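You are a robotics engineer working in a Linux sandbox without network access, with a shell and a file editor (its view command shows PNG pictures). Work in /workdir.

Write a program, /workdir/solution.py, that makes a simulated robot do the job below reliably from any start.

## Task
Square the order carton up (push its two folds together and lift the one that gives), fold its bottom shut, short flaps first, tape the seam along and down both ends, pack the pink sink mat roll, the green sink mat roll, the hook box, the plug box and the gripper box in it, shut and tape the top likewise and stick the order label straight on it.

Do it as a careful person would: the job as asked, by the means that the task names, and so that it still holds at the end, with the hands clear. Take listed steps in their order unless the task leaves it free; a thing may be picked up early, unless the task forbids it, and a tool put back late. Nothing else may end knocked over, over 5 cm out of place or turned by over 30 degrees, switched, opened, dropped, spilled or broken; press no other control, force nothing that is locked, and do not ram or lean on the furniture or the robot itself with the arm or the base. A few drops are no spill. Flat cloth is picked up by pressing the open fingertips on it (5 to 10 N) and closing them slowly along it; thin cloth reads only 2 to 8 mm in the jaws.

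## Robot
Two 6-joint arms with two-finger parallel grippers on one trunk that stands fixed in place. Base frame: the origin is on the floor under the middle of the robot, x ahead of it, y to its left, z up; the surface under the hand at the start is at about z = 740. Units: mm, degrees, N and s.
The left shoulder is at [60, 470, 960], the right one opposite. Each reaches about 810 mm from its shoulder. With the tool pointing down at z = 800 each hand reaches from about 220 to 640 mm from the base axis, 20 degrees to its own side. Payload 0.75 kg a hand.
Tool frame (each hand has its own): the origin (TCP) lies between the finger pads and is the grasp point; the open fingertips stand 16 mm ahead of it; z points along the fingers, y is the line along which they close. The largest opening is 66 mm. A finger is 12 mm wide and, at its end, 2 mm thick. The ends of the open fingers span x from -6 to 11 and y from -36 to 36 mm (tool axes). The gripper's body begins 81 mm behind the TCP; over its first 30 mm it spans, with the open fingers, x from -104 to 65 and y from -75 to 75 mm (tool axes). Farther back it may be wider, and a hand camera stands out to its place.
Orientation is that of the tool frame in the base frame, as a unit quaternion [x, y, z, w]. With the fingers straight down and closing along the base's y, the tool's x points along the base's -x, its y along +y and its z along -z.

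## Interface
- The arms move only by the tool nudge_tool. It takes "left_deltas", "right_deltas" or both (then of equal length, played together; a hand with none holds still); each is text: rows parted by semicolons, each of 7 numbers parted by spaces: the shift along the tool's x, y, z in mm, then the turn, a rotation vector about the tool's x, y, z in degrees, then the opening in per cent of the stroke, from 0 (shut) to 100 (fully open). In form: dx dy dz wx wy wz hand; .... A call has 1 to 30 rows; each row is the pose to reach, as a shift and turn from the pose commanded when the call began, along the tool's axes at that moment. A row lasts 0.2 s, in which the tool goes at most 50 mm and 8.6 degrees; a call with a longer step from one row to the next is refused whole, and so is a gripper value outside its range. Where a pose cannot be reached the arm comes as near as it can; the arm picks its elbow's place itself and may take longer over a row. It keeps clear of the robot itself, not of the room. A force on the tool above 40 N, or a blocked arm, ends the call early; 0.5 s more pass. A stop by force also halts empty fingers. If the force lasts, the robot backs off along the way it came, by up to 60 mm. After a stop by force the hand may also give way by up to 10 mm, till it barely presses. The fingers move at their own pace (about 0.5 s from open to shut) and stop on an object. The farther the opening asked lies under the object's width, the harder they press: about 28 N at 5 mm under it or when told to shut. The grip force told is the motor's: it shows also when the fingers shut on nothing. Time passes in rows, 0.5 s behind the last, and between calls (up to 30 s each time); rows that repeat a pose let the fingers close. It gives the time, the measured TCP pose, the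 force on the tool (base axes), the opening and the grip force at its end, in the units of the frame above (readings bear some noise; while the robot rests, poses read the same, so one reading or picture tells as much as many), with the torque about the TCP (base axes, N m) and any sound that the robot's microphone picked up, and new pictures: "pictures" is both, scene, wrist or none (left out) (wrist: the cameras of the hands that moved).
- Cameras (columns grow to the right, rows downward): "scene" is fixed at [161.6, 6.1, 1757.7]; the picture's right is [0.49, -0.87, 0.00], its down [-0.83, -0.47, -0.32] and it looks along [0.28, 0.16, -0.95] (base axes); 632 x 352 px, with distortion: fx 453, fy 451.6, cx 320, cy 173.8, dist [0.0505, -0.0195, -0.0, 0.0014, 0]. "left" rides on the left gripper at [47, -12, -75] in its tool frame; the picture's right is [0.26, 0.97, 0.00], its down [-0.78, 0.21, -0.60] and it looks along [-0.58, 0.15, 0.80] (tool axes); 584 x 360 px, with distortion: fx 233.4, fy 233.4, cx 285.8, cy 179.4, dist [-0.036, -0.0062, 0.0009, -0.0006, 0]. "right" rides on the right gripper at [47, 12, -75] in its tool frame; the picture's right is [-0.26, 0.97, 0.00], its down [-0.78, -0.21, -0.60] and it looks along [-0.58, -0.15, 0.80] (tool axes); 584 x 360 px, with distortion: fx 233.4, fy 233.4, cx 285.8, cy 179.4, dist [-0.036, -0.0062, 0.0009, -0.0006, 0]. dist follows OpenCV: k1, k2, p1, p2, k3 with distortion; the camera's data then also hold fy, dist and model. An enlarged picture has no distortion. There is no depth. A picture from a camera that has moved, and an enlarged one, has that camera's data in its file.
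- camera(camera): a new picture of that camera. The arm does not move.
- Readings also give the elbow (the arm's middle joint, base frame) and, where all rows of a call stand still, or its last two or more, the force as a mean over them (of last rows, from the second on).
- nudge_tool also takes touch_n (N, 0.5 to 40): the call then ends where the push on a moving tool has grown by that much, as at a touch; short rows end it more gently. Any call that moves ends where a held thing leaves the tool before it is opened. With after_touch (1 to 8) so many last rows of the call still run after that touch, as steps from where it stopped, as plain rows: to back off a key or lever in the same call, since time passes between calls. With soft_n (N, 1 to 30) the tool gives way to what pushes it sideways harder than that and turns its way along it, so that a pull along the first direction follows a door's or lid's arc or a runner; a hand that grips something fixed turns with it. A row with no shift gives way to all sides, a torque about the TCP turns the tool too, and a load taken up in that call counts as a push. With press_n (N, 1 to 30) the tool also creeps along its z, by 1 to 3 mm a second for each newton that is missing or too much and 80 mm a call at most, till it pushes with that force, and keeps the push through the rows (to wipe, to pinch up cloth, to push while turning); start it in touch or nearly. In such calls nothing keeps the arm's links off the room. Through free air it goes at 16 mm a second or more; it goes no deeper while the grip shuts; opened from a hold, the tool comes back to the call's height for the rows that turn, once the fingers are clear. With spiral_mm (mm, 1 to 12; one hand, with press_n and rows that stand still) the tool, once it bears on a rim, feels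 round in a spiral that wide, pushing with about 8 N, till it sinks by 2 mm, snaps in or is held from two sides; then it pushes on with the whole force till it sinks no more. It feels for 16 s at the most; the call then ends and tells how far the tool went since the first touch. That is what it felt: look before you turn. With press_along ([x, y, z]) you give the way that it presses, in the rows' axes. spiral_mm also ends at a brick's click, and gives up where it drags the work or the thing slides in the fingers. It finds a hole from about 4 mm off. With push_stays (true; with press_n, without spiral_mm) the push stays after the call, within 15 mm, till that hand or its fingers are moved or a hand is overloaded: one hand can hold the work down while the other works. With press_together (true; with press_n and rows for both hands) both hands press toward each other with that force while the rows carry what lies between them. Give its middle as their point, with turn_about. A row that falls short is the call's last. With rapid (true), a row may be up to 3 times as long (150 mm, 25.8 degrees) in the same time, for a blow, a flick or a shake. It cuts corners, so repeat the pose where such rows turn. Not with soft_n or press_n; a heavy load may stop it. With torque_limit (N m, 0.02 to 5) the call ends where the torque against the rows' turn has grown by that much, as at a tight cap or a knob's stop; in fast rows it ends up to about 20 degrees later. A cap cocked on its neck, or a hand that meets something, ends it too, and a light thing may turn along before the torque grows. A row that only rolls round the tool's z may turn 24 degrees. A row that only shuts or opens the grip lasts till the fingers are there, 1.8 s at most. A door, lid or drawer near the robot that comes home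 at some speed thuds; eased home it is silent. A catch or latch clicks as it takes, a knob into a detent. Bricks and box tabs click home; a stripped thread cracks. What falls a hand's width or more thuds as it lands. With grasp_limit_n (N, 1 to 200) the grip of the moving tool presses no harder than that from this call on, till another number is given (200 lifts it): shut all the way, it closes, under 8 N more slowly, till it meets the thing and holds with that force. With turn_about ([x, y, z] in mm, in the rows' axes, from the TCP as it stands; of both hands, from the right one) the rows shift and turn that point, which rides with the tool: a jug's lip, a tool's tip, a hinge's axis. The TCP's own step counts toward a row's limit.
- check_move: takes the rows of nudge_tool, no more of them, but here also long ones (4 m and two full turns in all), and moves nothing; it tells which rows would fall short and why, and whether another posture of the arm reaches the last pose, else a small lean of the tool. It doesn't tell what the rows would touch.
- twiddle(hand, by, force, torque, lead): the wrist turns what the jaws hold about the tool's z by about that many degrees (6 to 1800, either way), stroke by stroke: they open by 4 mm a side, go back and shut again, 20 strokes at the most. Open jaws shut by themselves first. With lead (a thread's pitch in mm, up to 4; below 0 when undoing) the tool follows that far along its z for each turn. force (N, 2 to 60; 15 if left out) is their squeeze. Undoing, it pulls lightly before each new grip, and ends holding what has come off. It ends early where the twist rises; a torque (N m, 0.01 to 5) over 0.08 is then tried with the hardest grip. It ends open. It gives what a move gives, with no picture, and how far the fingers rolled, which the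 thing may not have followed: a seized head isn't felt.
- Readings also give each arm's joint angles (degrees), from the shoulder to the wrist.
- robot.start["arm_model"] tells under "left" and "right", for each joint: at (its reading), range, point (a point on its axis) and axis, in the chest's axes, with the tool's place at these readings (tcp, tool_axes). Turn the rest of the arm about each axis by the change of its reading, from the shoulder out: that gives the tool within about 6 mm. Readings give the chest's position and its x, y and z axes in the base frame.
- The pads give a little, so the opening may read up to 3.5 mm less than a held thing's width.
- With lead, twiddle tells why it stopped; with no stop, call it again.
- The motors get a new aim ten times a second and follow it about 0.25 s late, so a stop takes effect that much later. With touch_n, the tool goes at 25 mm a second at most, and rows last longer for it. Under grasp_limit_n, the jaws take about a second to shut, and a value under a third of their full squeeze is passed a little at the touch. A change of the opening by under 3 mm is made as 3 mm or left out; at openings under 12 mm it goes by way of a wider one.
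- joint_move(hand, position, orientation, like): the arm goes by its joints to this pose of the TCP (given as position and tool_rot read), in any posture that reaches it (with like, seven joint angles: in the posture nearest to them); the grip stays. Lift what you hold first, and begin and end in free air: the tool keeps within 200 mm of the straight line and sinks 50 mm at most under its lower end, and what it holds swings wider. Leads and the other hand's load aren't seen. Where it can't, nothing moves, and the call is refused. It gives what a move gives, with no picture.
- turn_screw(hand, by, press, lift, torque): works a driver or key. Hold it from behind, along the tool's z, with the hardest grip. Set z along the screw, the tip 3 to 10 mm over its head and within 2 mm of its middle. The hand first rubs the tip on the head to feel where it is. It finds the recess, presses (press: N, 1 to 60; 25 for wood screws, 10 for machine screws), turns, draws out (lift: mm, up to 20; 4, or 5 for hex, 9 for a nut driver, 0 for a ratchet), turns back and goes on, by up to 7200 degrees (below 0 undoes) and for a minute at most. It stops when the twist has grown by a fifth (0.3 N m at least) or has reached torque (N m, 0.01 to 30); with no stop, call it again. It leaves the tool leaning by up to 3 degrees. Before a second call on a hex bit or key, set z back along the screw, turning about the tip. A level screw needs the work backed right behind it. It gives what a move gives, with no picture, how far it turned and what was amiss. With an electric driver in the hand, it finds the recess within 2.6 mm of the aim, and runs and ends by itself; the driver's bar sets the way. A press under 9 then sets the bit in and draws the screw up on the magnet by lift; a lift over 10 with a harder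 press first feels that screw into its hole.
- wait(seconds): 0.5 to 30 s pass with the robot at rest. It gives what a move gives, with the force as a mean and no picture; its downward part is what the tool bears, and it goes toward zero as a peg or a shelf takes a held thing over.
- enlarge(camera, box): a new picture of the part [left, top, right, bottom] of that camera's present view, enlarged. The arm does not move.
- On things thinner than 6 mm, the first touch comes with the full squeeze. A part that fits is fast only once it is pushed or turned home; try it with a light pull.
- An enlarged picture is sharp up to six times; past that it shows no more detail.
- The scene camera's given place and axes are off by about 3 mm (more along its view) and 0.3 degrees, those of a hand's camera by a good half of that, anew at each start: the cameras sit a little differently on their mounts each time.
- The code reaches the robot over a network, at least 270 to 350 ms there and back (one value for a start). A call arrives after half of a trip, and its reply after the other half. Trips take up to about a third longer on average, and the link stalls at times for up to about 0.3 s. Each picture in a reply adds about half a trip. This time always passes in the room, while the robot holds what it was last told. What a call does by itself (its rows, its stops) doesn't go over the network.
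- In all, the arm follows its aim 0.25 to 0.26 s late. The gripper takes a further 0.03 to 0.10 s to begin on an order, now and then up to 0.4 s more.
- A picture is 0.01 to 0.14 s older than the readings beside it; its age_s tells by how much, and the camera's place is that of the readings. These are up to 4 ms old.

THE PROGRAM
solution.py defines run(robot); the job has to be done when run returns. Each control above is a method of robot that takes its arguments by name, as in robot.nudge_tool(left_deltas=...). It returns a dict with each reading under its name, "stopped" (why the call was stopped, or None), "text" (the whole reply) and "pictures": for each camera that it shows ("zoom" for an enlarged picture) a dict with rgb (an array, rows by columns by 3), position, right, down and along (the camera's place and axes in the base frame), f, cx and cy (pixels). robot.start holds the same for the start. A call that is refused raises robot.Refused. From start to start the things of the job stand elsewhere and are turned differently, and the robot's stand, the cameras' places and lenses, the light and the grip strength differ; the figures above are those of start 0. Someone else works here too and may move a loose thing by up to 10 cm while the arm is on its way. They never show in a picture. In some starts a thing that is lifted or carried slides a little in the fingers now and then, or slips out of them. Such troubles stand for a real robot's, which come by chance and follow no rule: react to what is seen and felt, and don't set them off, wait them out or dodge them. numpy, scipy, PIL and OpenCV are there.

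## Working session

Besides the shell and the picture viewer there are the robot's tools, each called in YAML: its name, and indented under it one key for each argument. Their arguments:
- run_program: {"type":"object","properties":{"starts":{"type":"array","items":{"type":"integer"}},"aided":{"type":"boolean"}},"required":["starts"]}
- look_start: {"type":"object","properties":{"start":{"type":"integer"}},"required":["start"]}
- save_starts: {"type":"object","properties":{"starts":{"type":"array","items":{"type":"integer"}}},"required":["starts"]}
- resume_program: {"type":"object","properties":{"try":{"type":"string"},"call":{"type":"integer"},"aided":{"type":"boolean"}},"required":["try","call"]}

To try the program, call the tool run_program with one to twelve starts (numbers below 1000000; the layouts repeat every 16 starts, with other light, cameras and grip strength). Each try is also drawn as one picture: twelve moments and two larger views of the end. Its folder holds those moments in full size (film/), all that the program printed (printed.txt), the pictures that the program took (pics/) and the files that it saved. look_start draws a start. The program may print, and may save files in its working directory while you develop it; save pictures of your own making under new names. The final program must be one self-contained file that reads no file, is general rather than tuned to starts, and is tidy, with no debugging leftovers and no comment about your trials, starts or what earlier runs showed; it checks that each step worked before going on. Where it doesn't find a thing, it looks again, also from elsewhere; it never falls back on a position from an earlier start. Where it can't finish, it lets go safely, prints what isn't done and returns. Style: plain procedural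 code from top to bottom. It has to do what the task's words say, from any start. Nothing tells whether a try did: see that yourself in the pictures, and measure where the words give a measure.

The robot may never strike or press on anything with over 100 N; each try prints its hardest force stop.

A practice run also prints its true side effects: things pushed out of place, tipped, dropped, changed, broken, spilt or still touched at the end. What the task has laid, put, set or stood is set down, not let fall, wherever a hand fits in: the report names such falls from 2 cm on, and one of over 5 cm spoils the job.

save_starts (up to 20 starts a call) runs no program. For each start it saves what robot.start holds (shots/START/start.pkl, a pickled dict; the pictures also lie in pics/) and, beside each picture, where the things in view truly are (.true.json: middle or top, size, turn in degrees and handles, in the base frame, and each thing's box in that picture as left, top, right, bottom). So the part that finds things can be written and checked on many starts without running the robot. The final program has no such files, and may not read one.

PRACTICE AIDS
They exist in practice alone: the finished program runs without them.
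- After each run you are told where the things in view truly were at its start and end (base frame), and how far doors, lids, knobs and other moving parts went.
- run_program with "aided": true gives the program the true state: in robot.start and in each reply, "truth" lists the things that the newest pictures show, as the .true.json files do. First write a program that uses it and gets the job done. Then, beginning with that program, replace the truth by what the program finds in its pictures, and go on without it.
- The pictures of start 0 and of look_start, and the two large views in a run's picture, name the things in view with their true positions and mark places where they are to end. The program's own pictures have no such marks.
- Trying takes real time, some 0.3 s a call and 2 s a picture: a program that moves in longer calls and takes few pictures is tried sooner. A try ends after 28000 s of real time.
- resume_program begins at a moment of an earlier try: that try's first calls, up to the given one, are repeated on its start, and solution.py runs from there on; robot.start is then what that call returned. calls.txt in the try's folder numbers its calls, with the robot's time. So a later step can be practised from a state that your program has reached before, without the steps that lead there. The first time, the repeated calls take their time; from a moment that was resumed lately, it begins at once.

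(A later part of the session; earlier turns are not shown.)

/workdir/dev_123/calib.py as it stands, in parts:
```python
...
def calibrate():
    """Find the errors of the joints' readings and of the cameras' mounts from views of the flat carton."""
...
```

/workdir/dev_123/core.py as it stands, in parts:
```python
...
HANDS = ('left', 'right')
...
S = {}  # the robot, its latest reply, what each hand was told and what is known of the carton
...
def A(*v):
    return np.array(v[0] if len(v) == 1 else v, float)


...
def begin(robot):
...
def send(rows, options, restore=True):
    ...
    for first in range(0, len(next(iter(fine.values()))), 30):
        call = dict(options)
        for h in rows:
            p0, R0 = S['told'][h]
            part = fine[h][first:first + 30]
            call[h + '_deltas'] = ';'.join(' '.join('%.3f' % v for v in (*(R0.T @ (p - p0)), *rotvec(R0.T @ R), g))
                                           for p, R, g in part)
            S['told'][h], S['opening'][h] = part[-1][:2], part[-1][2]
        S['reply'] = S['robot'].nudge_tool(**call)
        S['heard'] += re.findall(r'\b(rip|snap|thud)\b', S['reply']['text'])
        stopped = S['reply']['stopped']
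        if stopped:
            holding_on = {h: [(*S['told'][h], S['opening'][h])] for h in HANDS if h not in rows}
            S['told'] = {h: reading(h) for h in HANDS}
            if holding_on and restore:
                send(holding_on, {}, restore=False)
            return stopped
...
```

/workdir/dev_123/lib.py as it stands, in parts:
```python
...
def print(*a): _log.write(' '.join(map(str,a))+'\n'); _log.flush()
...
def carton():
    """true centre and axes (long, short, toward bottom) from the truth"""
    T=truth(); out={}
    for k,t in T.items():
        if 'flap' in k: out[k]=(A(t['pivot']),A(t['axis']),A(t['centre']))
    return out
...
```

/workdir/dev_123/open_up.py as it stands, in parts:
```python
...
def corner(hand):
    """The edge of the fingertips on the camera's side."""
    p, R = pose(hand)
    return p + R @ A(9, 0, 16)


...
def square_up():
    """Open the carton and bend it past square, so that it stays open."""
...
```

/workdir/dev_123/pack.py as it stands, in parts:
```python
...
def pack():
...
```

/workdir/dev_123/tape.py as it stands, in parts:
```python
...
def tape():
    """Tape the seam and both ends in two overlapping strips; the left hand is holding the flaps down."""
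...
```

View /tmp/ends.png

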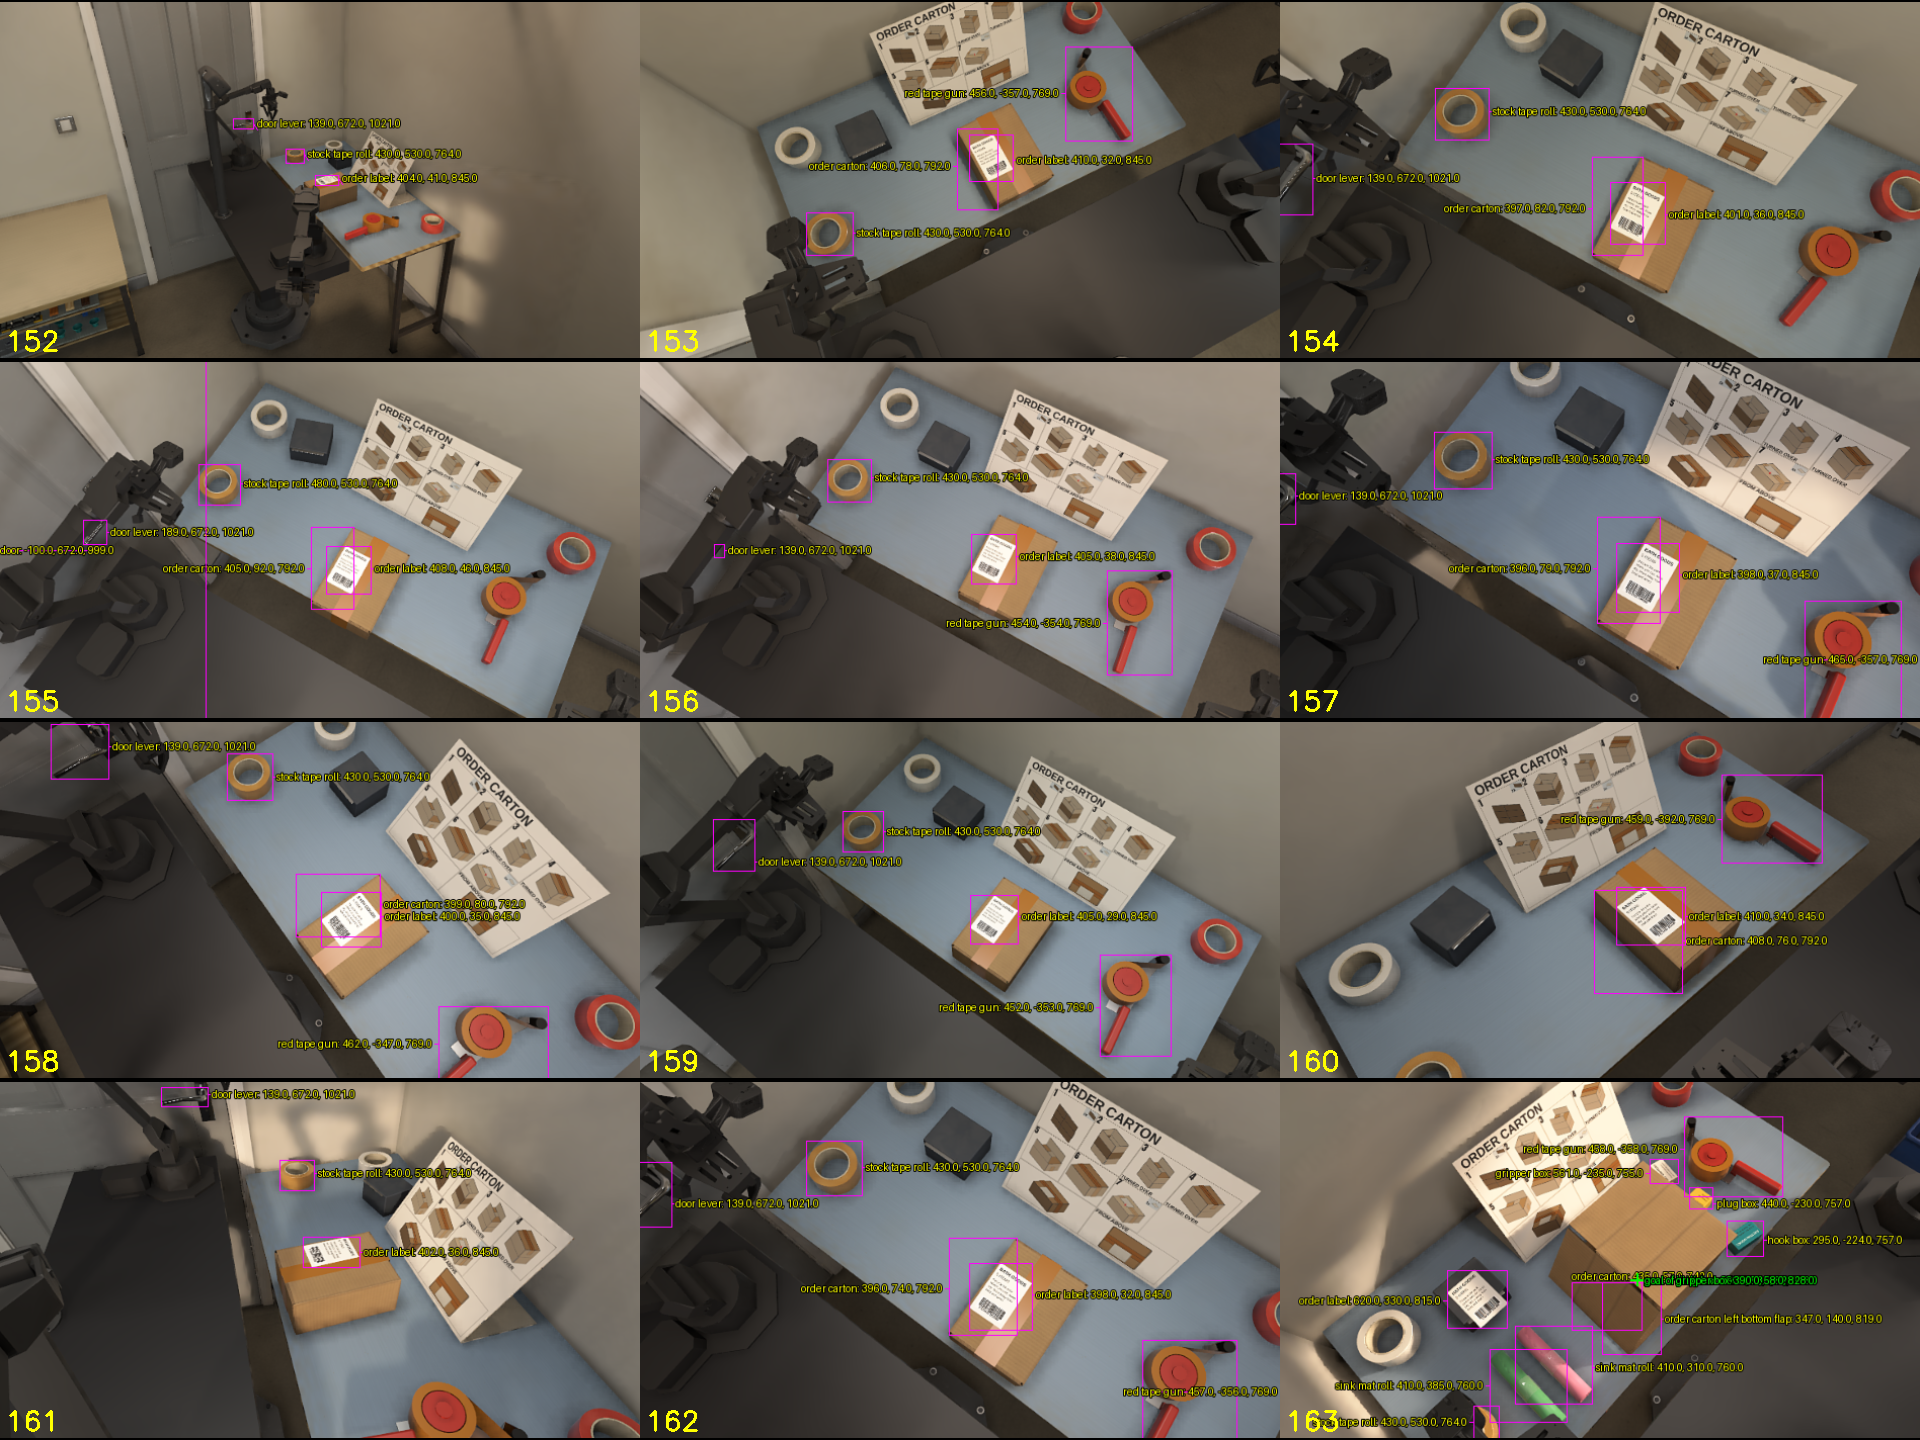

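View /tmp/walls.png

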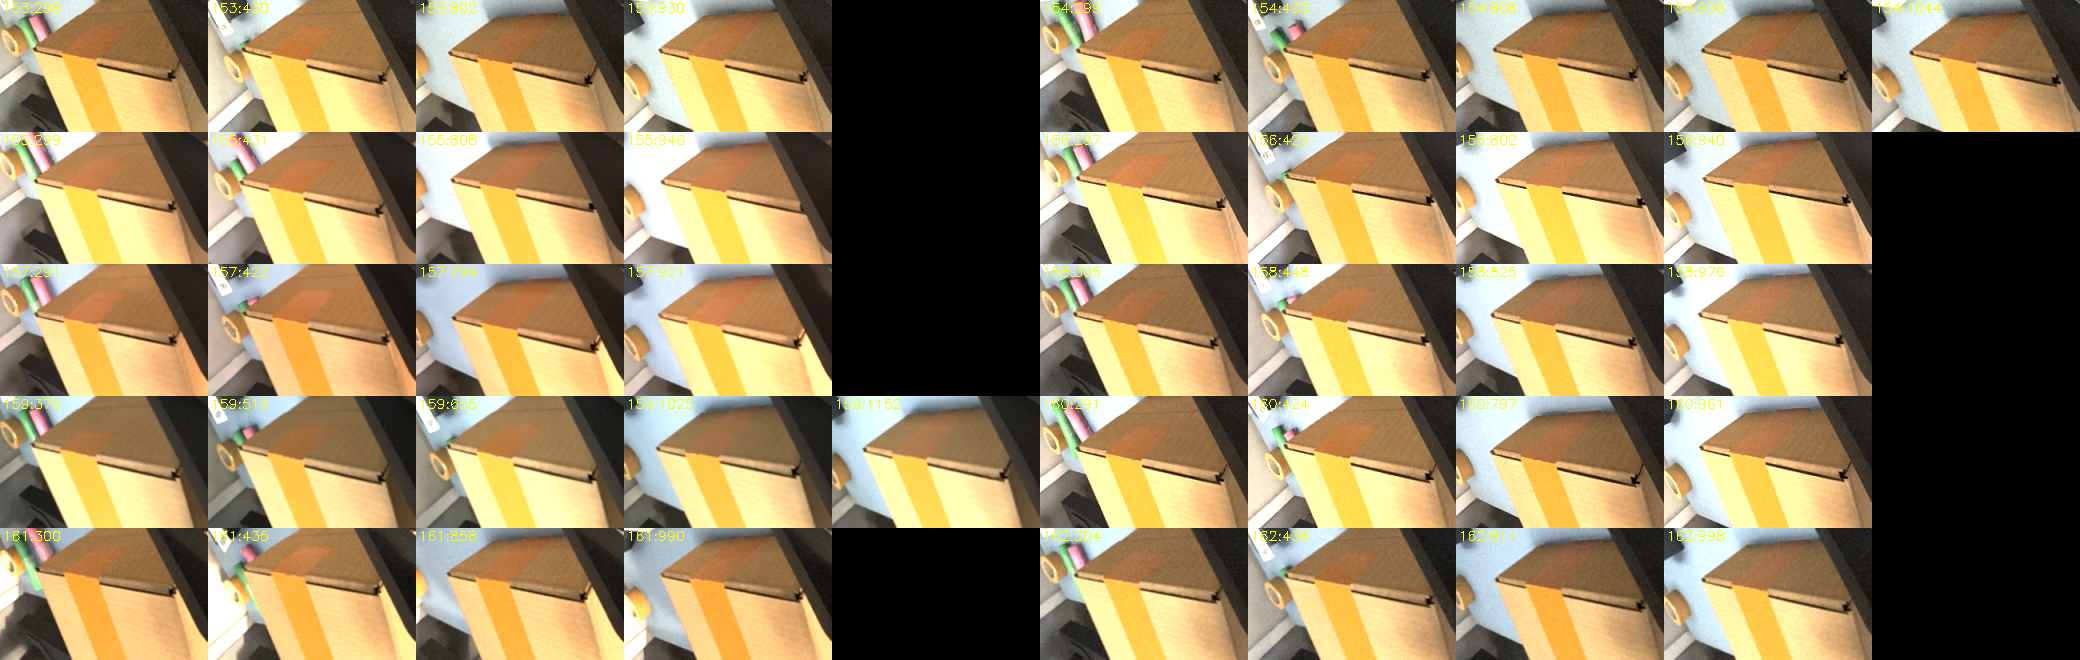

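View /workdir/runs/123_start163/film.png

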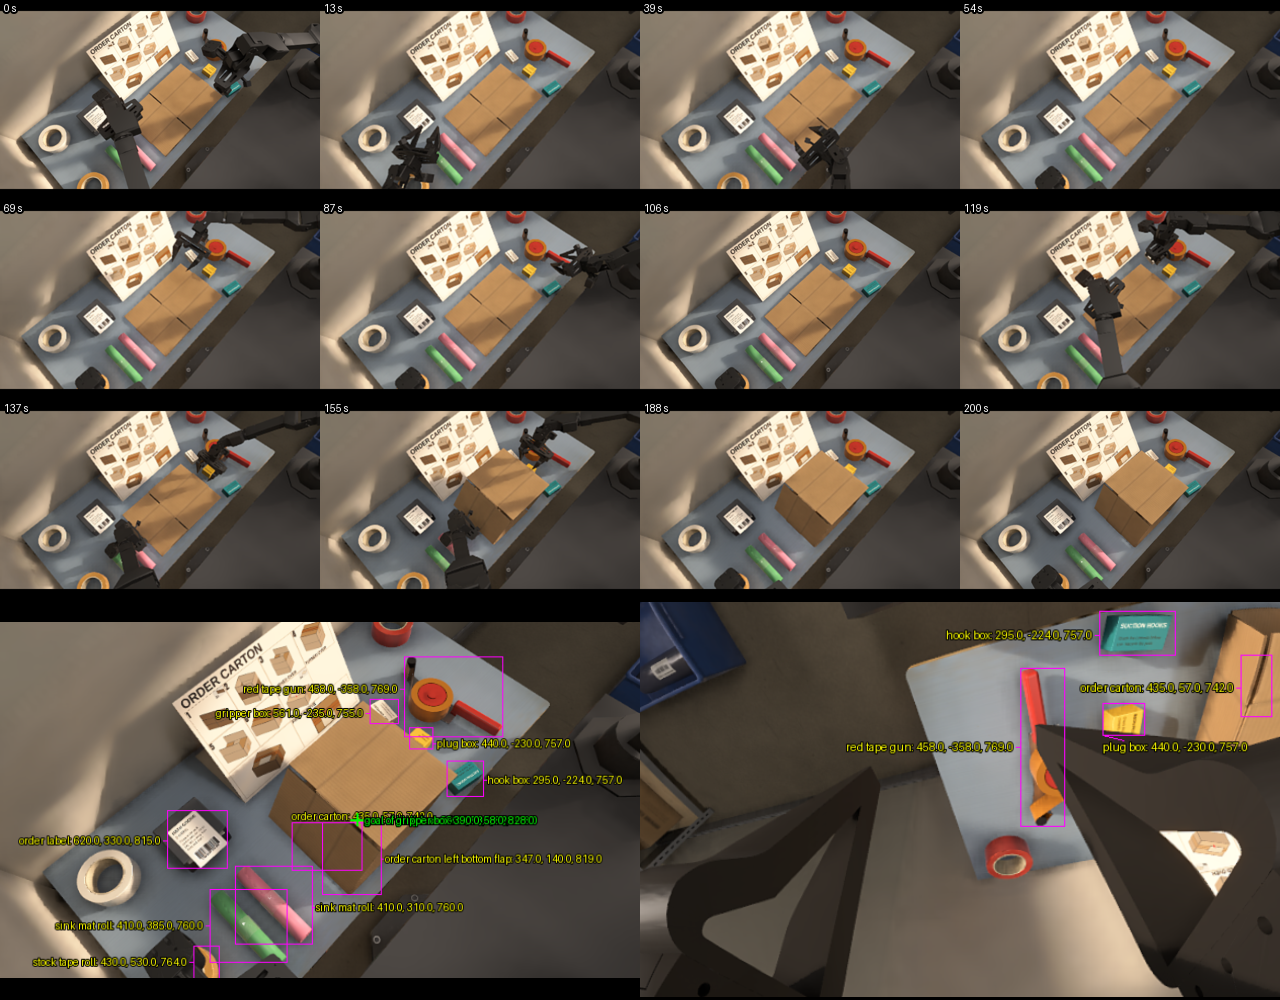

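```bash
cd /workdir && cat > /tmp/dbg.py <<'EOF'


def T(tag, *more, pic=False, hands=HANDS):
    if tag not in ('open', 'alone', 'bend', 'eased', 'lift', 'lay out', 'again'):
        return
    s = ' '.join(map(str, (tag, *more)))
    if tag in ('alone', 'bend', 'eased', 'again') or tag == 'open' and more[0] >= 80:
        t = {t['name'].replace('order carton ', ''): t for t in S['robot'].camera(camera='scene').get('truth', [])}
        s += ' L%s R%s' % tuple(np.round(corner(h)).astype(int).tolist() for h in HANDS)
        s += ' | ' + ' '.join('%s=%s,%s' % (k[:6], np.round(v['centre']).astype(int).tolist(), round(v.get('now', v.get('yaw', 0))))
                             for k, v in t.items() if k in ('back wall', 'left wall', 'right wall', 'order carton'))
    print(s.replace(', ', ','))


def f1(v): return np.round(A(v), 1).tolist()
def i0(v): return np.round(v).astype(int).tolist()
def ck(*a): pass
def LOOK(*a): pass
def flaps(*a): pass
def SEEN(*a): pass


def run(robot):
    begin(robot)
    try:
        calibrate()
        square_up()
        print('square', f1(S['carton']))
        MORE
    except Trouble as trouble:
        print('Stopped', trouble, f1(S['carton']))
EOF
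cat > mkdbg.sh <<'EOF'
#!/bin/sh
cd /workdir/dev; cat head.py core.py see.py carton.py calib.py things.py open_up.py close.py tape.py pack.py label.py final.py > ../solution.py
sed "s/MORE/${1:-pass}/" /tmp/dbg.py >> ../solution.py
EOF
chmod +x mkdbg.sh; ./mkdbg.sh; tail -32 runs/123_start163/calls.txt | tr '\n' ';' | sed 's/nudge_tool/n/g'; echo; grep -n "^def lying" -A16 dev/carton.py; grep -n "^def measure" -A28 dev/carton.py; grep -n "^LENGTH\|^FLAT\|^WIDTH" dev/*.py | head -3; sed -n '/^def stand_up/,/^def /p' dev/open_up.py | head -24
```

```text
54 140.3 s n;55 141.3 s n;56 142.7 s n;57 143.9 s n;58 145.7 s n;59 146.9 s n;60 149.1 s n;61 151.2 s n;62 153.2 s n;63 155.2 s n;64 157.4 s n;65 159.4 s n;66 161.6 s n;67 165.5 s n;68 167.1 s n;69 168.5 s n;70 169.9 s n;71 171.3 s n;72 178.1 s n;73 179.3 s n;74 180.7 s n;75 182.1 s n;76 187.4 s n;77 187.8 s enlarge;78 189.4 s n;79 191.2 s n;80 192.2 s n;81 193.8 s n;82 195.2 s n;83 197.1 s n;84 198.1 s n;85 199.7 s n;
32:def lying(x, y, yaw, shear):
33-    """The carton on a long wall, its bottom flaps towards the robot."""
34-    centre = A(x, y, TABLE + BOARD + WIDTH / 2 * sin(shear))
35-    return carton_solids(centre, turn(Z, yaw) @ frame(-X, -Y), shear, [0] * 4, [0] * 4)
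36-
37-
38-def standing(x, y, yaw, shear, *flaps):
39-    """The carton with an open end up: on its other end's flaps or, once that is shut, on that."""
40-    lower = 90 if S['upright'] else 0
41-    return carton_solids(A(x, y, hinge_height() - SHORT_HINGE), turn(Z, yaw), shear, flaps, [lower] * 4)
42-
43-
44-def hinge_height():
45-    return TABLE + (BOARD / 2 if S['upright'] else FLAP) + LONG_HINGE + SHORT_HINGE
46-
47-
48-def measure(model, guess, spread):
48:def measure(model, guess, spread):
49-    """Fit a model of the carton to the scene camera's picture; failing that, search wider and with all cameras."""
50-    def attempt(dx, dy, turned):
51-        start = guess + np.r_[dx, dy, turned, np.zeros(len(guess) - 3)]
52-        x, found = fit(lambda x: (model(*x), cams), start, spread, CARDBOARD, spans=(40, 30, 20, 10, 5, 3))
53-        LOOK(model, start, spread, cams, x, found)
54-        return share(found) - norm(x[:2] - guess[:2]) / 1500, x
55-
56-    cams = [view('scene', A(*guess[:2], 830), 250)]
57-    score, x = attempt(0, 0, 0)
58-    if score < 0.5:
59-        cams = [view('scene', A(*guess[:2], 830), 320)] + [view(h) for h in HANDS]
60-        around = [(60 * dx, 70 * dy, 0) for dx in (-1, 0, 1) for dy in (-1, 0, 1)] + [(0, 0, -25), (0, 0, 25)]
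61-        score, x = max([(score, x)] + [attempt(*offset) for offset in around], key=lambda result: result[0])
62-    require(score > 0.3, 'the carton is not as expected')
63-    S['carton'], S['panels'] = x, model(*x)
64-    return x
65-
66-
67-def place():
68-    """The middle between the standing carton's short hinges, and the directions of its long and short walls."""
69-    x, y, yaw, shear = S['carton'][:4]
70-    return A(x, y, hinge_height()), turn(Z, yaw) @ X, turn(Z, yaw + shear) @ X
71-
72-
73-def look(flaps):
74-    """Measure the standing carton, and check that its flaps stand at about these angles."""
75-    seen = measure(standing, np.r_[S['carton'][:4], flaps], (15, 15, 5, 0.3 if S['upright'] else 6) + (10,) * 4)
76-    require(abs(seen[4:] - flaps).max() < 28, 'the flaps do not stand as they should')
dev/carton.py:6:LENGTH, WIDTH, FLAP, BOARD = 240, 170, 86, 3.6
dev/carton.py:8:FLAT = 2  # the angle between the walls of the flat carton
def stand_up():
    """Take the open carton by a bottom flap, tip it bottom up and turn its seam towards the robot."""
    def held(centre, M, opening=0):
        hinge = -WIDTH / 2 * A(cos(shear), sin(shear), 0) + A(0, -BOARD / 2, LONG_HINGE)
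        p, R, _ = pinching(flap(hinge, Y, -X, 30, 35), 0)
        return centre + M @ p, M @ R, opening

    def tipped(t, clear):
        M = turn(Z, yaw * (1 - t)) @ turn(Y, 90 * t - 90) @ turn(Z, 90)
        centre = A(x, y, 0) + (spot() - A(x, y, 0)) * min(1, 2 * t)
        high = clear + abs(M[2]) @ A(0, WIDTH / 2 * sin(shear) + BOARD, FLAP + LONG_HINGE)
        return held(centre + (TABLE + high) * Z, M)

    def turned(t, clear):
        M = turn(Z, 90 - 90 * t) @ turn(X, clear / 4)
        return held(spot() + (TABLE + clear + FLAP + LONG_HINGE) * Z, M)

    for _ in range(4):
        x, y, yaw, shear = measure(lying, S['carton'], (25, 30, 6, 20))
        first = (*tipped(0, 0)[:2], 85)
        before = up(back(first, 75), 12)
        go('right', *swing('right', up(before, 140)), step=45)
        go('right', before, fix=1)
        go('right', first, step=12, fix=1)
```

run_program:
  starts: [163,147]
  aided: true

```text
start 163: the program crashed; ended at 111 s after 39 calls; force stops 0; side effects: none; picture: runs/124_start163/film.png
truly, at the start (base frame, mm): order carton middle [440.0, 120.0, 742.0], turned -90.0 degrees; sink mat roll middle [410.0, 310.0, 760.0], turned 0.0 degrees; order carton inside top [395.0, 120.0, 828.0], turned -90.0 degrees; sink mat roll middle [410.0, 385.0, 760.0], turned 0.0 degrees; hook box middle [295.0, -224.0, 757.0], turned 79.0 degrees; plug box middle [440.0, -230.0, 757.0], turned 0.0 degrees; gripper box middle [561.0, -235.0, 755.0], turned -12.0 degrees; order label middle [620.0, 330.0, 815.0], turned -90.0 degrees; order carton left wall middle [440.0, 155.0, 749.0], turned to 2.0 degrees (shut 90.0, open 0.0); order carton left top flap middle [530.0, 155.0, 749.0], turned to 0.0 degrees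 (shut 90.0, open 0.0); order carton left bottom flap middle [350.0, 155.0, 749.0], turned to 0.0 degrees (shut 90.0, open 0.0); label feeder middle [646.0, 330.0, 777.0], turned -90.0 degrees; order carton front top flap middle [534.0, 120.0, 742.0], turned to 0.0 degrees (shut 90.0, open 0.0); order carton front bottom flap middle [346.0, 120.0, 742.0], turned to 0.0 degrees (shut 90.0, open 0.0); stock tape roll middle [430.0, 530.0, 764.0], turned -90.0 degrees; order carton back bottom flap middle [346.0, -50.0, 752.0], turned to 0.0 degrees (shut 90.0, open 0.0)
truly, at the end (base frame, mm): order carton middle [440.0, 120.0, 742.0], turned -90.0 degrees; sink mat roll middle [410.0, 310.0, 760.0], turned 0.0 degrees; order carton inside top [395.0, 120.0, 828.0], turned -90.0 degrees; sink mat roll middle [410.0, 385.0, 760.0], turned 0.0 degrees; hook box middle [295.0, -224.0, 757.0], turned 79.0 degrees; plug box middle [440.0, -230.0, 757.0], turned 0.0 degrees; gripper box middle [561.0, -235.0, 755.0], turned -12.0 degrees; order label middle [620.0, 330.0, 815.0], turned -90.0 degrees; order carton left wall middle [440.0, 155.0, 749.0], turned to 2.0 degrees (shut 90.0, open 0.0); order carton back wall middle [440.0, -50.0, 752.0], turned to 178.0 degrees (shut 90.0, open 0.0); order carton left top flap middle [530.0, 155.0, 749.0], turned to 0.0 degrees (shut 90.0, open 0.0); order carton left bottom flap middle [350.0, 155.0, 749.0], turned to 0.0 degrees (shut 90.0, open 0.0); order carton back top flap middle [534.0, -50.0, 752.0], turned to 0.0 degrees (shut 90.0, open 0.0); order carton back bottom flap middle [346.0, -50.0, 752.0], turned to 0.0 degrees (shut 90.0, open 0.0); order carton front top flap middle [534.0, 120.0, 742.0], turned to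 0.0 degrees (shut 90.0, open 0.0); order carton front bottom flap middle [346.0, 120.0, 742.0], turned to 0.0 degrees (shut 90.0, open 0.0)
truly, parts that move: order carton left wall turns from 90 (shut) to 0 (open) degrees: 2 at the start, 2 to 2 on the way, 2 at the end; order carton left top flap turns from 90 (shut) to 0 (open) degrees: 0 at the start, 0 to 0 on the way, 0 at the end; order carton left bottom flap turns from 90 (shut) to 0 (open) degrees: 0 at the start, 0 to 0 on the way, 0 at the end; order carton front top flap turns from 90 (shut) to 0 (open) degrees: 0 at the start, 0 to 0 on the way, 0 at the end; order carton front bottom flap turns from 90 (shut) to 0 (open) degrees: 0 at the start, 0 to 0 on the way, 0 at the end; order carton back bottom flap turns from 90 (shut) to 0 (open) degrees: 0 at the start, 0 to 0 on the way, 0 at the end; order carton back wall turns from 90 (shut) to 0 (open) degrees: 178 at the start, 178 to 178 on the way, 178 at the end; order carton back top flap turns from 90 (shut) to 0 (open) degrees: 0 at the start, 0 to 0 on the way, 0 at the end
lay out [445.0,46.5,0.0] [291,-198]
Traceback (most recent call last):
  File "solution.py", line 2135, in run
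    square_up()
    ~~~~~~~~~^^
  File "solution.py", line 1000, in square_up
    lay_out()
    ~~~~~~~^^
  File "solution.py", line 919, in lay_out
    move(step=45, **{h: swing(h, w[0]) for h, w in fingers(place, TABLE + 120).items()})
    ~~~~^^^^^^^^^^^^^^^^^^^^^^^^^^^^^^^^^^^^^^^^^^^^^^^^^^^^^^^^^^^^^^^^^^^^^^^^^^^^^^^^
  File "solution.py", line 289, in move
    print('MISS', h, np.round(error), np.round(force(h)), S['reply']['text'][:200])
                                               ^^^^^
NameError: name 'force' is not defined. Did you mean: 'free'?

start 147: the program crashed; ended at 111 s after 39 calls; force stops 0; side effects: none; picture: runs/124_start147/film.png
truly, at the start (base frame, mm): order carton middle [440.0, 120.0, 742.0], turned -90.0 degrees; sink mat roll middle [410.0, 310.0, 760.0], turned 0.0 degrees; order carton inside top [395.0, 120.0, 828.0], turned -90.0 degrees; sink mat roll middle [410.0, 385.0, 760.0], turned 0.0 degrees; hook box middle [295.0, -224.0, 757.0], turned 79.0 degrees; plug box middle [440.0, -230.0, 757.0], turned 0.0 degrees; gripper box middle [561.0, -235.0, 755.0], turned -12.0 degrees; order label middle [620.0, 330.0, 815.0], turned -90.0 degrees; order carton back bottom flap middle [346.0, -50.0, 752.0], turned to 0.0 degrees (shut 90.0, open 0.0); order carton back wall middle [440.0, -50.0, 752.0], turned to 178.0 degrees (shut 90.0, open 0.0); order carton front bottom flap middle [346.0, 120.0, 742.0], turned to 0.0 degrees (shut 90.0, open 0.0); order carton back top flap middle [534.0, -50.0, 752.0], turned to 0.0 degrees (shut 90.0, open 0.0); order carton left bottom flap middle [350.0, 155.0, 749.0], turned to 0.0 degrees (shut 90.0, open 0.0); order carton left wall middle [440.0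, 155.0, 749.0], turned to 2.0 degrees (shut 90.0, open 0.0); stock tape roll middle [430.0, 530.0, 764.0], turned -90.0 degrees; label feeder middle [646.0, 330.0, 777.0], turned -90.0 degrees
truly, at the end (base frame, mm): order carton middle [440.0, 120.0, 742.0], turned -90.0 degrees; sink mat roll middle [410.0, 310.0, 760.0], turned 0.0 degrees; order carton inside top [395.0, 120.0, 828.0], turned -90.0 degrees; sink mat roll middle [410.0, 385.0, 760.0], turned 0.0 degrees; hook box middle [295.0, -224.0, 757.0], turned 79.0 degrees; plug box middle [440.0, -230.0, 757.0], turned 0.0 degrees; gripper box middle [561.0, -235.0, 755.0], turned -12.0 degrees; order label middle [620.0, 330.0, 815.0], turned -90.0 degrees; order carton left wall middle [440.0, 155.0, 749.0], turned to 2.0 degrees (shut 90.0, open 0.0); order carton back wall middle [440.0, -50.0, 752.0], turned to 178.0 degrees (shut 90.0, open 0.0); order carton left top flap middle [530.0, 155.0, 749.0], turned to 0.0 degrees (shut 90.0, open 0.0); order carton left bottom flap middle [350.0, 155.0, 749.0], turned to 0.0 degrees (shut 90.0, open 0.0); order carton back top flap middle [534.0, -50.0, 752.0], turned to 0.0 degrees (shut 90.0, open 0.0); order carton back bottom flap middle [346.0, -50.0, 752.0], turned to 0.0 degrees (shut 90.0, open 0.0); order carton front top flap middle [534.0, 120.0, 742.0], turned to 0.0 degrees (shut 90.0, open 0.0); order carton front bottom flap middle [346.0, 120.0, 742.0], turned to 0.0 degrees (shut 90.0, open 0.0)
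truly, parts that move: order carton back bottom flap turns from 90 (shut) to 0 (open) degrees: 0 at the start, 0 to 0 on the way, 0 at the end; order carton back wall turns from 90 (shut) to 0 (open) degrees: 178 at the start, 178 to 178 on the way, 178 at the end; order carton front bottom flap turns from 90 (shut) to 0 (open) degrees: 0 at the start, 0 to 0 on the way, 0 at the end; order carton back top flap turns from 90 (shut) to 0 (open) degrees: 0 at the start, 0 to 0 on the way, 0 at the end; order carton left bottom flap turns from 90 (shut) to 0 (open) degrees: 0 at the start, 0 to 0 on the way, 0 at the end; order carton left wall turns from 90 (shut) to 0 (open) degrees: 2 at the start, 2 to 2 on the way, 2 at the end; door lever turns from 0 (shut) to 40 (open) degrees: -0 at the start, -0 to -0 on the way, -0 at the end; order carton left top flap turns from 90 (shut) to 0 (open) degrees: 0 at the start, 0 to 0 on the way, 0 at the end
lay out [445.0,51.9,0.0] [293,-190]
Traceback (most recent call last):
  File "solution.py", line 2135, in run
    square_up()
    ~~~~~~~~~^^
  File "solution.py", line 1000, in square_up
    lay_out()
    ~~~~~~~^^
  File "solution.py", line 919, in lay_out
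    move(step=45, **{h: swing(h, w[0]) for h, w in fingers(place, TABLE + 120).items()})
    ~~~~^^^^^^^^^^^^^^^^^^^^^^^^^^^^^^^^^^^^^^^^^^^^^^^^^^^^^^^^^^^^^^^^^^^^^^^^^^^^^^^^
  File "solution.py", line 289, in move
    print('MISS', h, np.round(error), np.round(force(h)), S['reply']['text'][:200])
                                               ^^^^^
NameError: name 'force' is not defined. Did you mean: 'free'?
```

```bash
cd /workdir && sed -i "s/^def ck(\*a): pass/def ck(*a): pass\ndef force(h): return A(S['reply'][h + '_force'])/" /tmp/dbg.py && ./mkdbg.sh && grep -c "^def force" solution.py
```

```text
1
```

run_program:
  starts: [163,147]
  aided: true

```text
start 163: the program ran to its end; ended at 193 s after 84 calls; force stops 0; side effects: none; picture: runs/125_start163/film.png
truly, at the start (base frame, mm): order carton middle [440.0, 120.0, 742.0], turned -90.0 degrees; sink mat roll middle [410.0, 310.0, 760.0], turned 0.0 degrees; order carton inside top [395.0, 120.0, 828.0], turned -90.0 degrees; sink mat roll middle [410.0, 385.0, 760.0], turned 0.0 degrees; hook box middle [295.0, -224.0, 757.0], turned 79.0 degrees; plug box middle [440.0, -230.0, 757.0], turned 0.0 degrees; gripper box middle [561.0, -235.0, 755.0], turned -12.0 degrees; order label middle [620.0, 330.0, 815.0], turned -90.0 degrees; order carton left wall middle [440.0, 155.0, 749.0], turned to 2.0 degrees (shut 90.0, open 0.0); order carton left top flap middle [530.0, 155.0, 749.0], turned to 0.0 degrees (shut 90.0, open 0.0); order carton left bottom flap middle [350.0, 155.0, 749.0], turned to 0.0 degrees (shut 90.0, open 0.0); label feeder middle [646.0, 330.0, 777.0], turned -90.0 degrees; order carton front top flap middle [534.0, 120.0, 742.0], turned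 to 0.0 degrees (shut 90.0, open 0.0); order carton front bottom flap middle [346.0, 120.0, 742.0], turned to 0.0 degrees (shut 90.0, open 0.0); stock tape roll middle [430.0, 530.0, 764.0], turned -90.0 degrees; order carton back bottom flap middle [346.0, -50.0, 752.0], turned to 0.0 degrees (shut 90.0, open 0.0)
truly, at the end (base frame, mm): order carton middle [438.0, 42.0, 742.0], turned -90.0 degrees; sink mat roll middle [410.0, 310.0, 760.0], turned 0.0 degrees; order carton inside top [394.0, 42.0, 828.0], turned -90.0 degrees; sink mat roll middle [410.0, 385.0, 760.0], turned 0.0 degrees; hook box middle [295.0, -224.0, 757.0], turned 79.0 degrees; plug box middle [440.0, -230.0, 757.0], turned 0.0 degrees; gripper box middle [561.0, -235.0, 755.0], turned -12.0 degrees; order label middle [620.0, 330.0, 815.0], turned -90.0 degrees; stock tape roll middle [430.0, 530.0, 764.0], turned -90.0 degrees; red tape gun middle [458.0, -358.0, 769.0], turned 5.0 degrees; order carton left bottom flap middle [349.0, 132.0, 823.0], turned to 0.0 degrees (shut 90.0, open 0.0)
truly, parts that move: order carton left wall turns from 90 (shut) to 0 (open) degrees: 2 at the start, 2 to 126.1 on the way, 67.6 at the end; order carton left top flap turns from 90 (shut) to 0 (open) degrees: 0 at the start, 0 to 0 on the way, 0 at the end; order carton left bottom flap turns from 90 (shut) to 0 (open) degrees: 0 at the start, 0 to 0 on the way, 0 at the end; order carton front top flap turns from 90 (shut) to 0 (open) degrees: 0 at the start, 0 to 0.1 on the way, 0 at the end; order carton front bottom flap turns from 90 (shut) to 0 (open) degrees: 0 at the start, 0 to 0.3 on the way, 0.3 at the end; order carton back bottom flap turns from 90 (shut) to 0 (open) degrees: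 0 at the start, 0 to 0.1 on the way, 0.1 at the end; order carton back wall turns from 90 (shut) to 0 (open) degrees: 178 at the start, 53.9 to 178 on the way, 112.4 at the end; order carton back top flap turns from 90 (shut) to 0 (open) degrees: 0 at the start, 0 to 0.1 on the way, 0.1 at the end
lay out [445.0,46.6,0.0] [292,-198]
MISS right [  0.  -6. -15.  -2.   1.  -0.] [-4. -4. -0.] time_s: 111.7
left_position: [446.9, 159.0, 888.3]
left_tool_rot: [-0.022, 0.996, -0.09, 0.012]
left_force: [-3.8, 4.0, 0.6]
left_wrist_torque: [0.03, 0.05, -0.08]
left_gripper_width: 0.0
left_finger_
lift 9 0.6
lift 10 0.7
lift 22 6.4
open 32 395 395
open 44 381 381
open 56 365 363
open 68 336 342
open 80 305 317 L[449,114,763] R[438,-151,913] | order =[439,-6,753],-92 left w=[444,103,850],87 right =[434,-140,828],87 back w=[438,-31,924],93
alone L[453,204,810] R[437,-61,899] | order =[433,-13,742],-91 left w=[437,146,819],116 right =[431,-97,821],116 back w=[435,61,898],64
bend 120 L[455,288,891] R[434,-43,879] | order =[433,5,742],-91 right =[433,-75,818],120 back w=[434,89,893],60 left w=[435,169,816],120
bend 128 L[455,288,892] R[438,-27,867] | order =[433,29,742],-92 right =[431,-51,818],120 left w=[438,192,817],120 back w=[436,113,893],60
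bend 135 L[455,288,892] R[439,-12,855] | order =[433,33,742],-92 right =[431,-38,813],126 left w=[438,204,811],126 back w=[436,133,883],54
eased L[456,288,894] R[442,-191,903] | order =[438,42,742],-90 right =[438,-112,822],68 back w=[438,-22,903],112 left w=[439,132,823],68
square [441.0, 9.6, -0.8, 67.4]

start 147: the program ran to its end; ended at 194 s after 85 calls; force stops 0; side effects: none; picture: runs/125_start147/film.png
truly, at the start (base frame, mm): order carton middle [440.0, 120.0, 742.0], turned -90.0 degrees; sink mat roll middle [410.0, 310.0, 760.0], turned 0.0 degrees; order carton inside top [395.0, 120.0, 828.0], turned -90.0 degrees; sink mat roll middle [410.0, 385.0, 760.0], turned 0.0 degrees; hook box middle [295.0, -224.0, 757.0], turned 79.0 degrees; plug box middle [440.0, -230.0, 757.0], turned 0.0 degrees; gripper box middle [561.0, -235.0, 755.0], turned -12.0 degrees; order label middle [620.0, 330.0, 815.0], turned -90.0 degrees; order carton back bottom flap middle [346.0, -50.0, 752.0], turned to 0.0 degrees (shut 90.0, open 0.0); order carton back wall middle [440.0, -50.0, 752.0], turned to 178.0 degrees (shut 90.0, open 0.0); order carton front bottom flap middle [346.0, 120.0, 742.0], turned to 0.0 degrees (shut 90.0, open 0.0); order carton back top flap middle [534.0, -50.0, 752.0], turned to 0.0 degrees (shut 90.0, open 0.0); order carton left bottom flap middle [350.0, 155.0, 749.0], turned to 0.0 degrees (shut 90.0, open 0.0); order carton left wall middle [440.0, 155.0, 749.0], turned to 2.0 degrees (shut 90.0, open 0.0); stock tape roll middle [430.0, 530.0, 764.0], turned -90.0 degrees; label feeder middle [646.0, 330.0, 777.0], turned -90.0 degrees
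truly, at the end (base frame, mm): order carton middle [445.0, -6.0, 742.0], turned -90.0 degrees; sink mat roll middle [410.0, 310.0, 760.0], turned 0.0 degrees; order carton inside top [401.0, -6.0, 828.0], turned -90.0 degrees; sink mat roll middle [410.0, 385.0, 760.0], turned 0.0 degrees; hook box middle [295.0, -224.0, 757.0], turned 79.0 degrees; plug box middle [440.0, -230.0, 757.0], turned 0.0 degrees; gripper box middle [561.0, -235.0, 755.0], turned -12.0 degrees; order label middle [620.0, 330.0, 815.0], turned -90.0 degrees; door lever middle [139.0, 672.0, 1021.0], turned to -0.0 degrees (shut 0.0, open 40.0); stock tape roll middle [430.0, 530.0, 764.0], turned -90.0 degrees; red tape gun middle [458.0, -358.0, 769.0], turned 5.0 degrees
truly, parts that move: order carton back bottom flap turns from 90 (shut) to 0 (open) degrees: 0 at the start, 0 to 0.1 on the way, 0.1 at the end; order carton back wall turns from 90 (shut) to 0 (open) degrees: 178 at the start, 45 to 178 on the way, 94.2 at the end; order carton front bottom flap turns from 90 (shut) to 0 (open) degrees: 0 at the start, 0 to 0.7 on the way, 0.7 at the end; order carton back top flap turns from 90 (shut) to 0 (open) degrees: 0 at the start, 0 to 0.1 on the way, 0.1 at the end; order carton left bottom flap turns from 90 (shut) to 0 (open) degrees: 0 at the start, 0 to 0 on the way, 0 at the end; order carton left wall turns from 90 (shut) to 0 (open) degrees: 2 at the start, 2 to 135 on the way, 85.8 at the end; door lever turns from 0 (shut) to 40 (open) degrees: -0 at the start, -0 to -0 on the way, -0 at the end; order carton left top flap turns from 90 (shut) to 0 (open) degrees: 0 at the start, 0 to 0 on the way, 0 at the end
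lay out [445.0,52.1,0.0] [293,-189]
MISS right [ -6.  -4. -15.  -0.   0.  -0.] [-5. -5.  0.] time_s: 131.5
left_position: [461.6, 235.2, 892.8]
left_tool_rot: [0.715, -0.693, -0.054, -0.07]
left_force: [-4.7, 2.9, -0.1]
left_wrist_torque: [0.01, 0.06, -0.04]
left_gripper_width: 66.0
left_fing
lift 9 0.8
lift 10 0.7
lift 22 6.5
open 32 394 395
open 44 381 381
open 56 362 363
open 68 335 342
open 80 305 317 L[453,118,767] R[444,-150,912] | order =[452,-3,755],-91 left w=[454,103,853],86 right =[449,-139,827],86 back w=[451,-32,926],94
alone L[451,203,810] R[439,-59,899] | order =[443,-14,742],-90 left w=[444,145,819],116 right =[443,-98,821],116 back w=[444,61,898],64
bend 120 L[451,287,894] R[436,-39,882] | order =[440,-21,742],-90 right =[440,-90,812],127 back w=[441,82,881],53 left w=[441,152,810],127
bend 128 L[452,287,894] R[442,-28,866] | order =[441,-20,742],-90 right =[440,-83,806],134 back w=[441,97,868],46
bend 135 L[452,287,895] R[445,-11,863] | order =[444,-7,742],-90 right =[444,-68,805],135 back w=[445,114,865],45 left w=[445,175,802],135
eased L[453,287,896] R[452,-190,901] | order =[445,-6,742],-90 right =[445,-134,828],86 back w=[445,-18,915],94 left w=[446,110,829],86
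square [444.2, -11.0, -0.3, 86.0]
```

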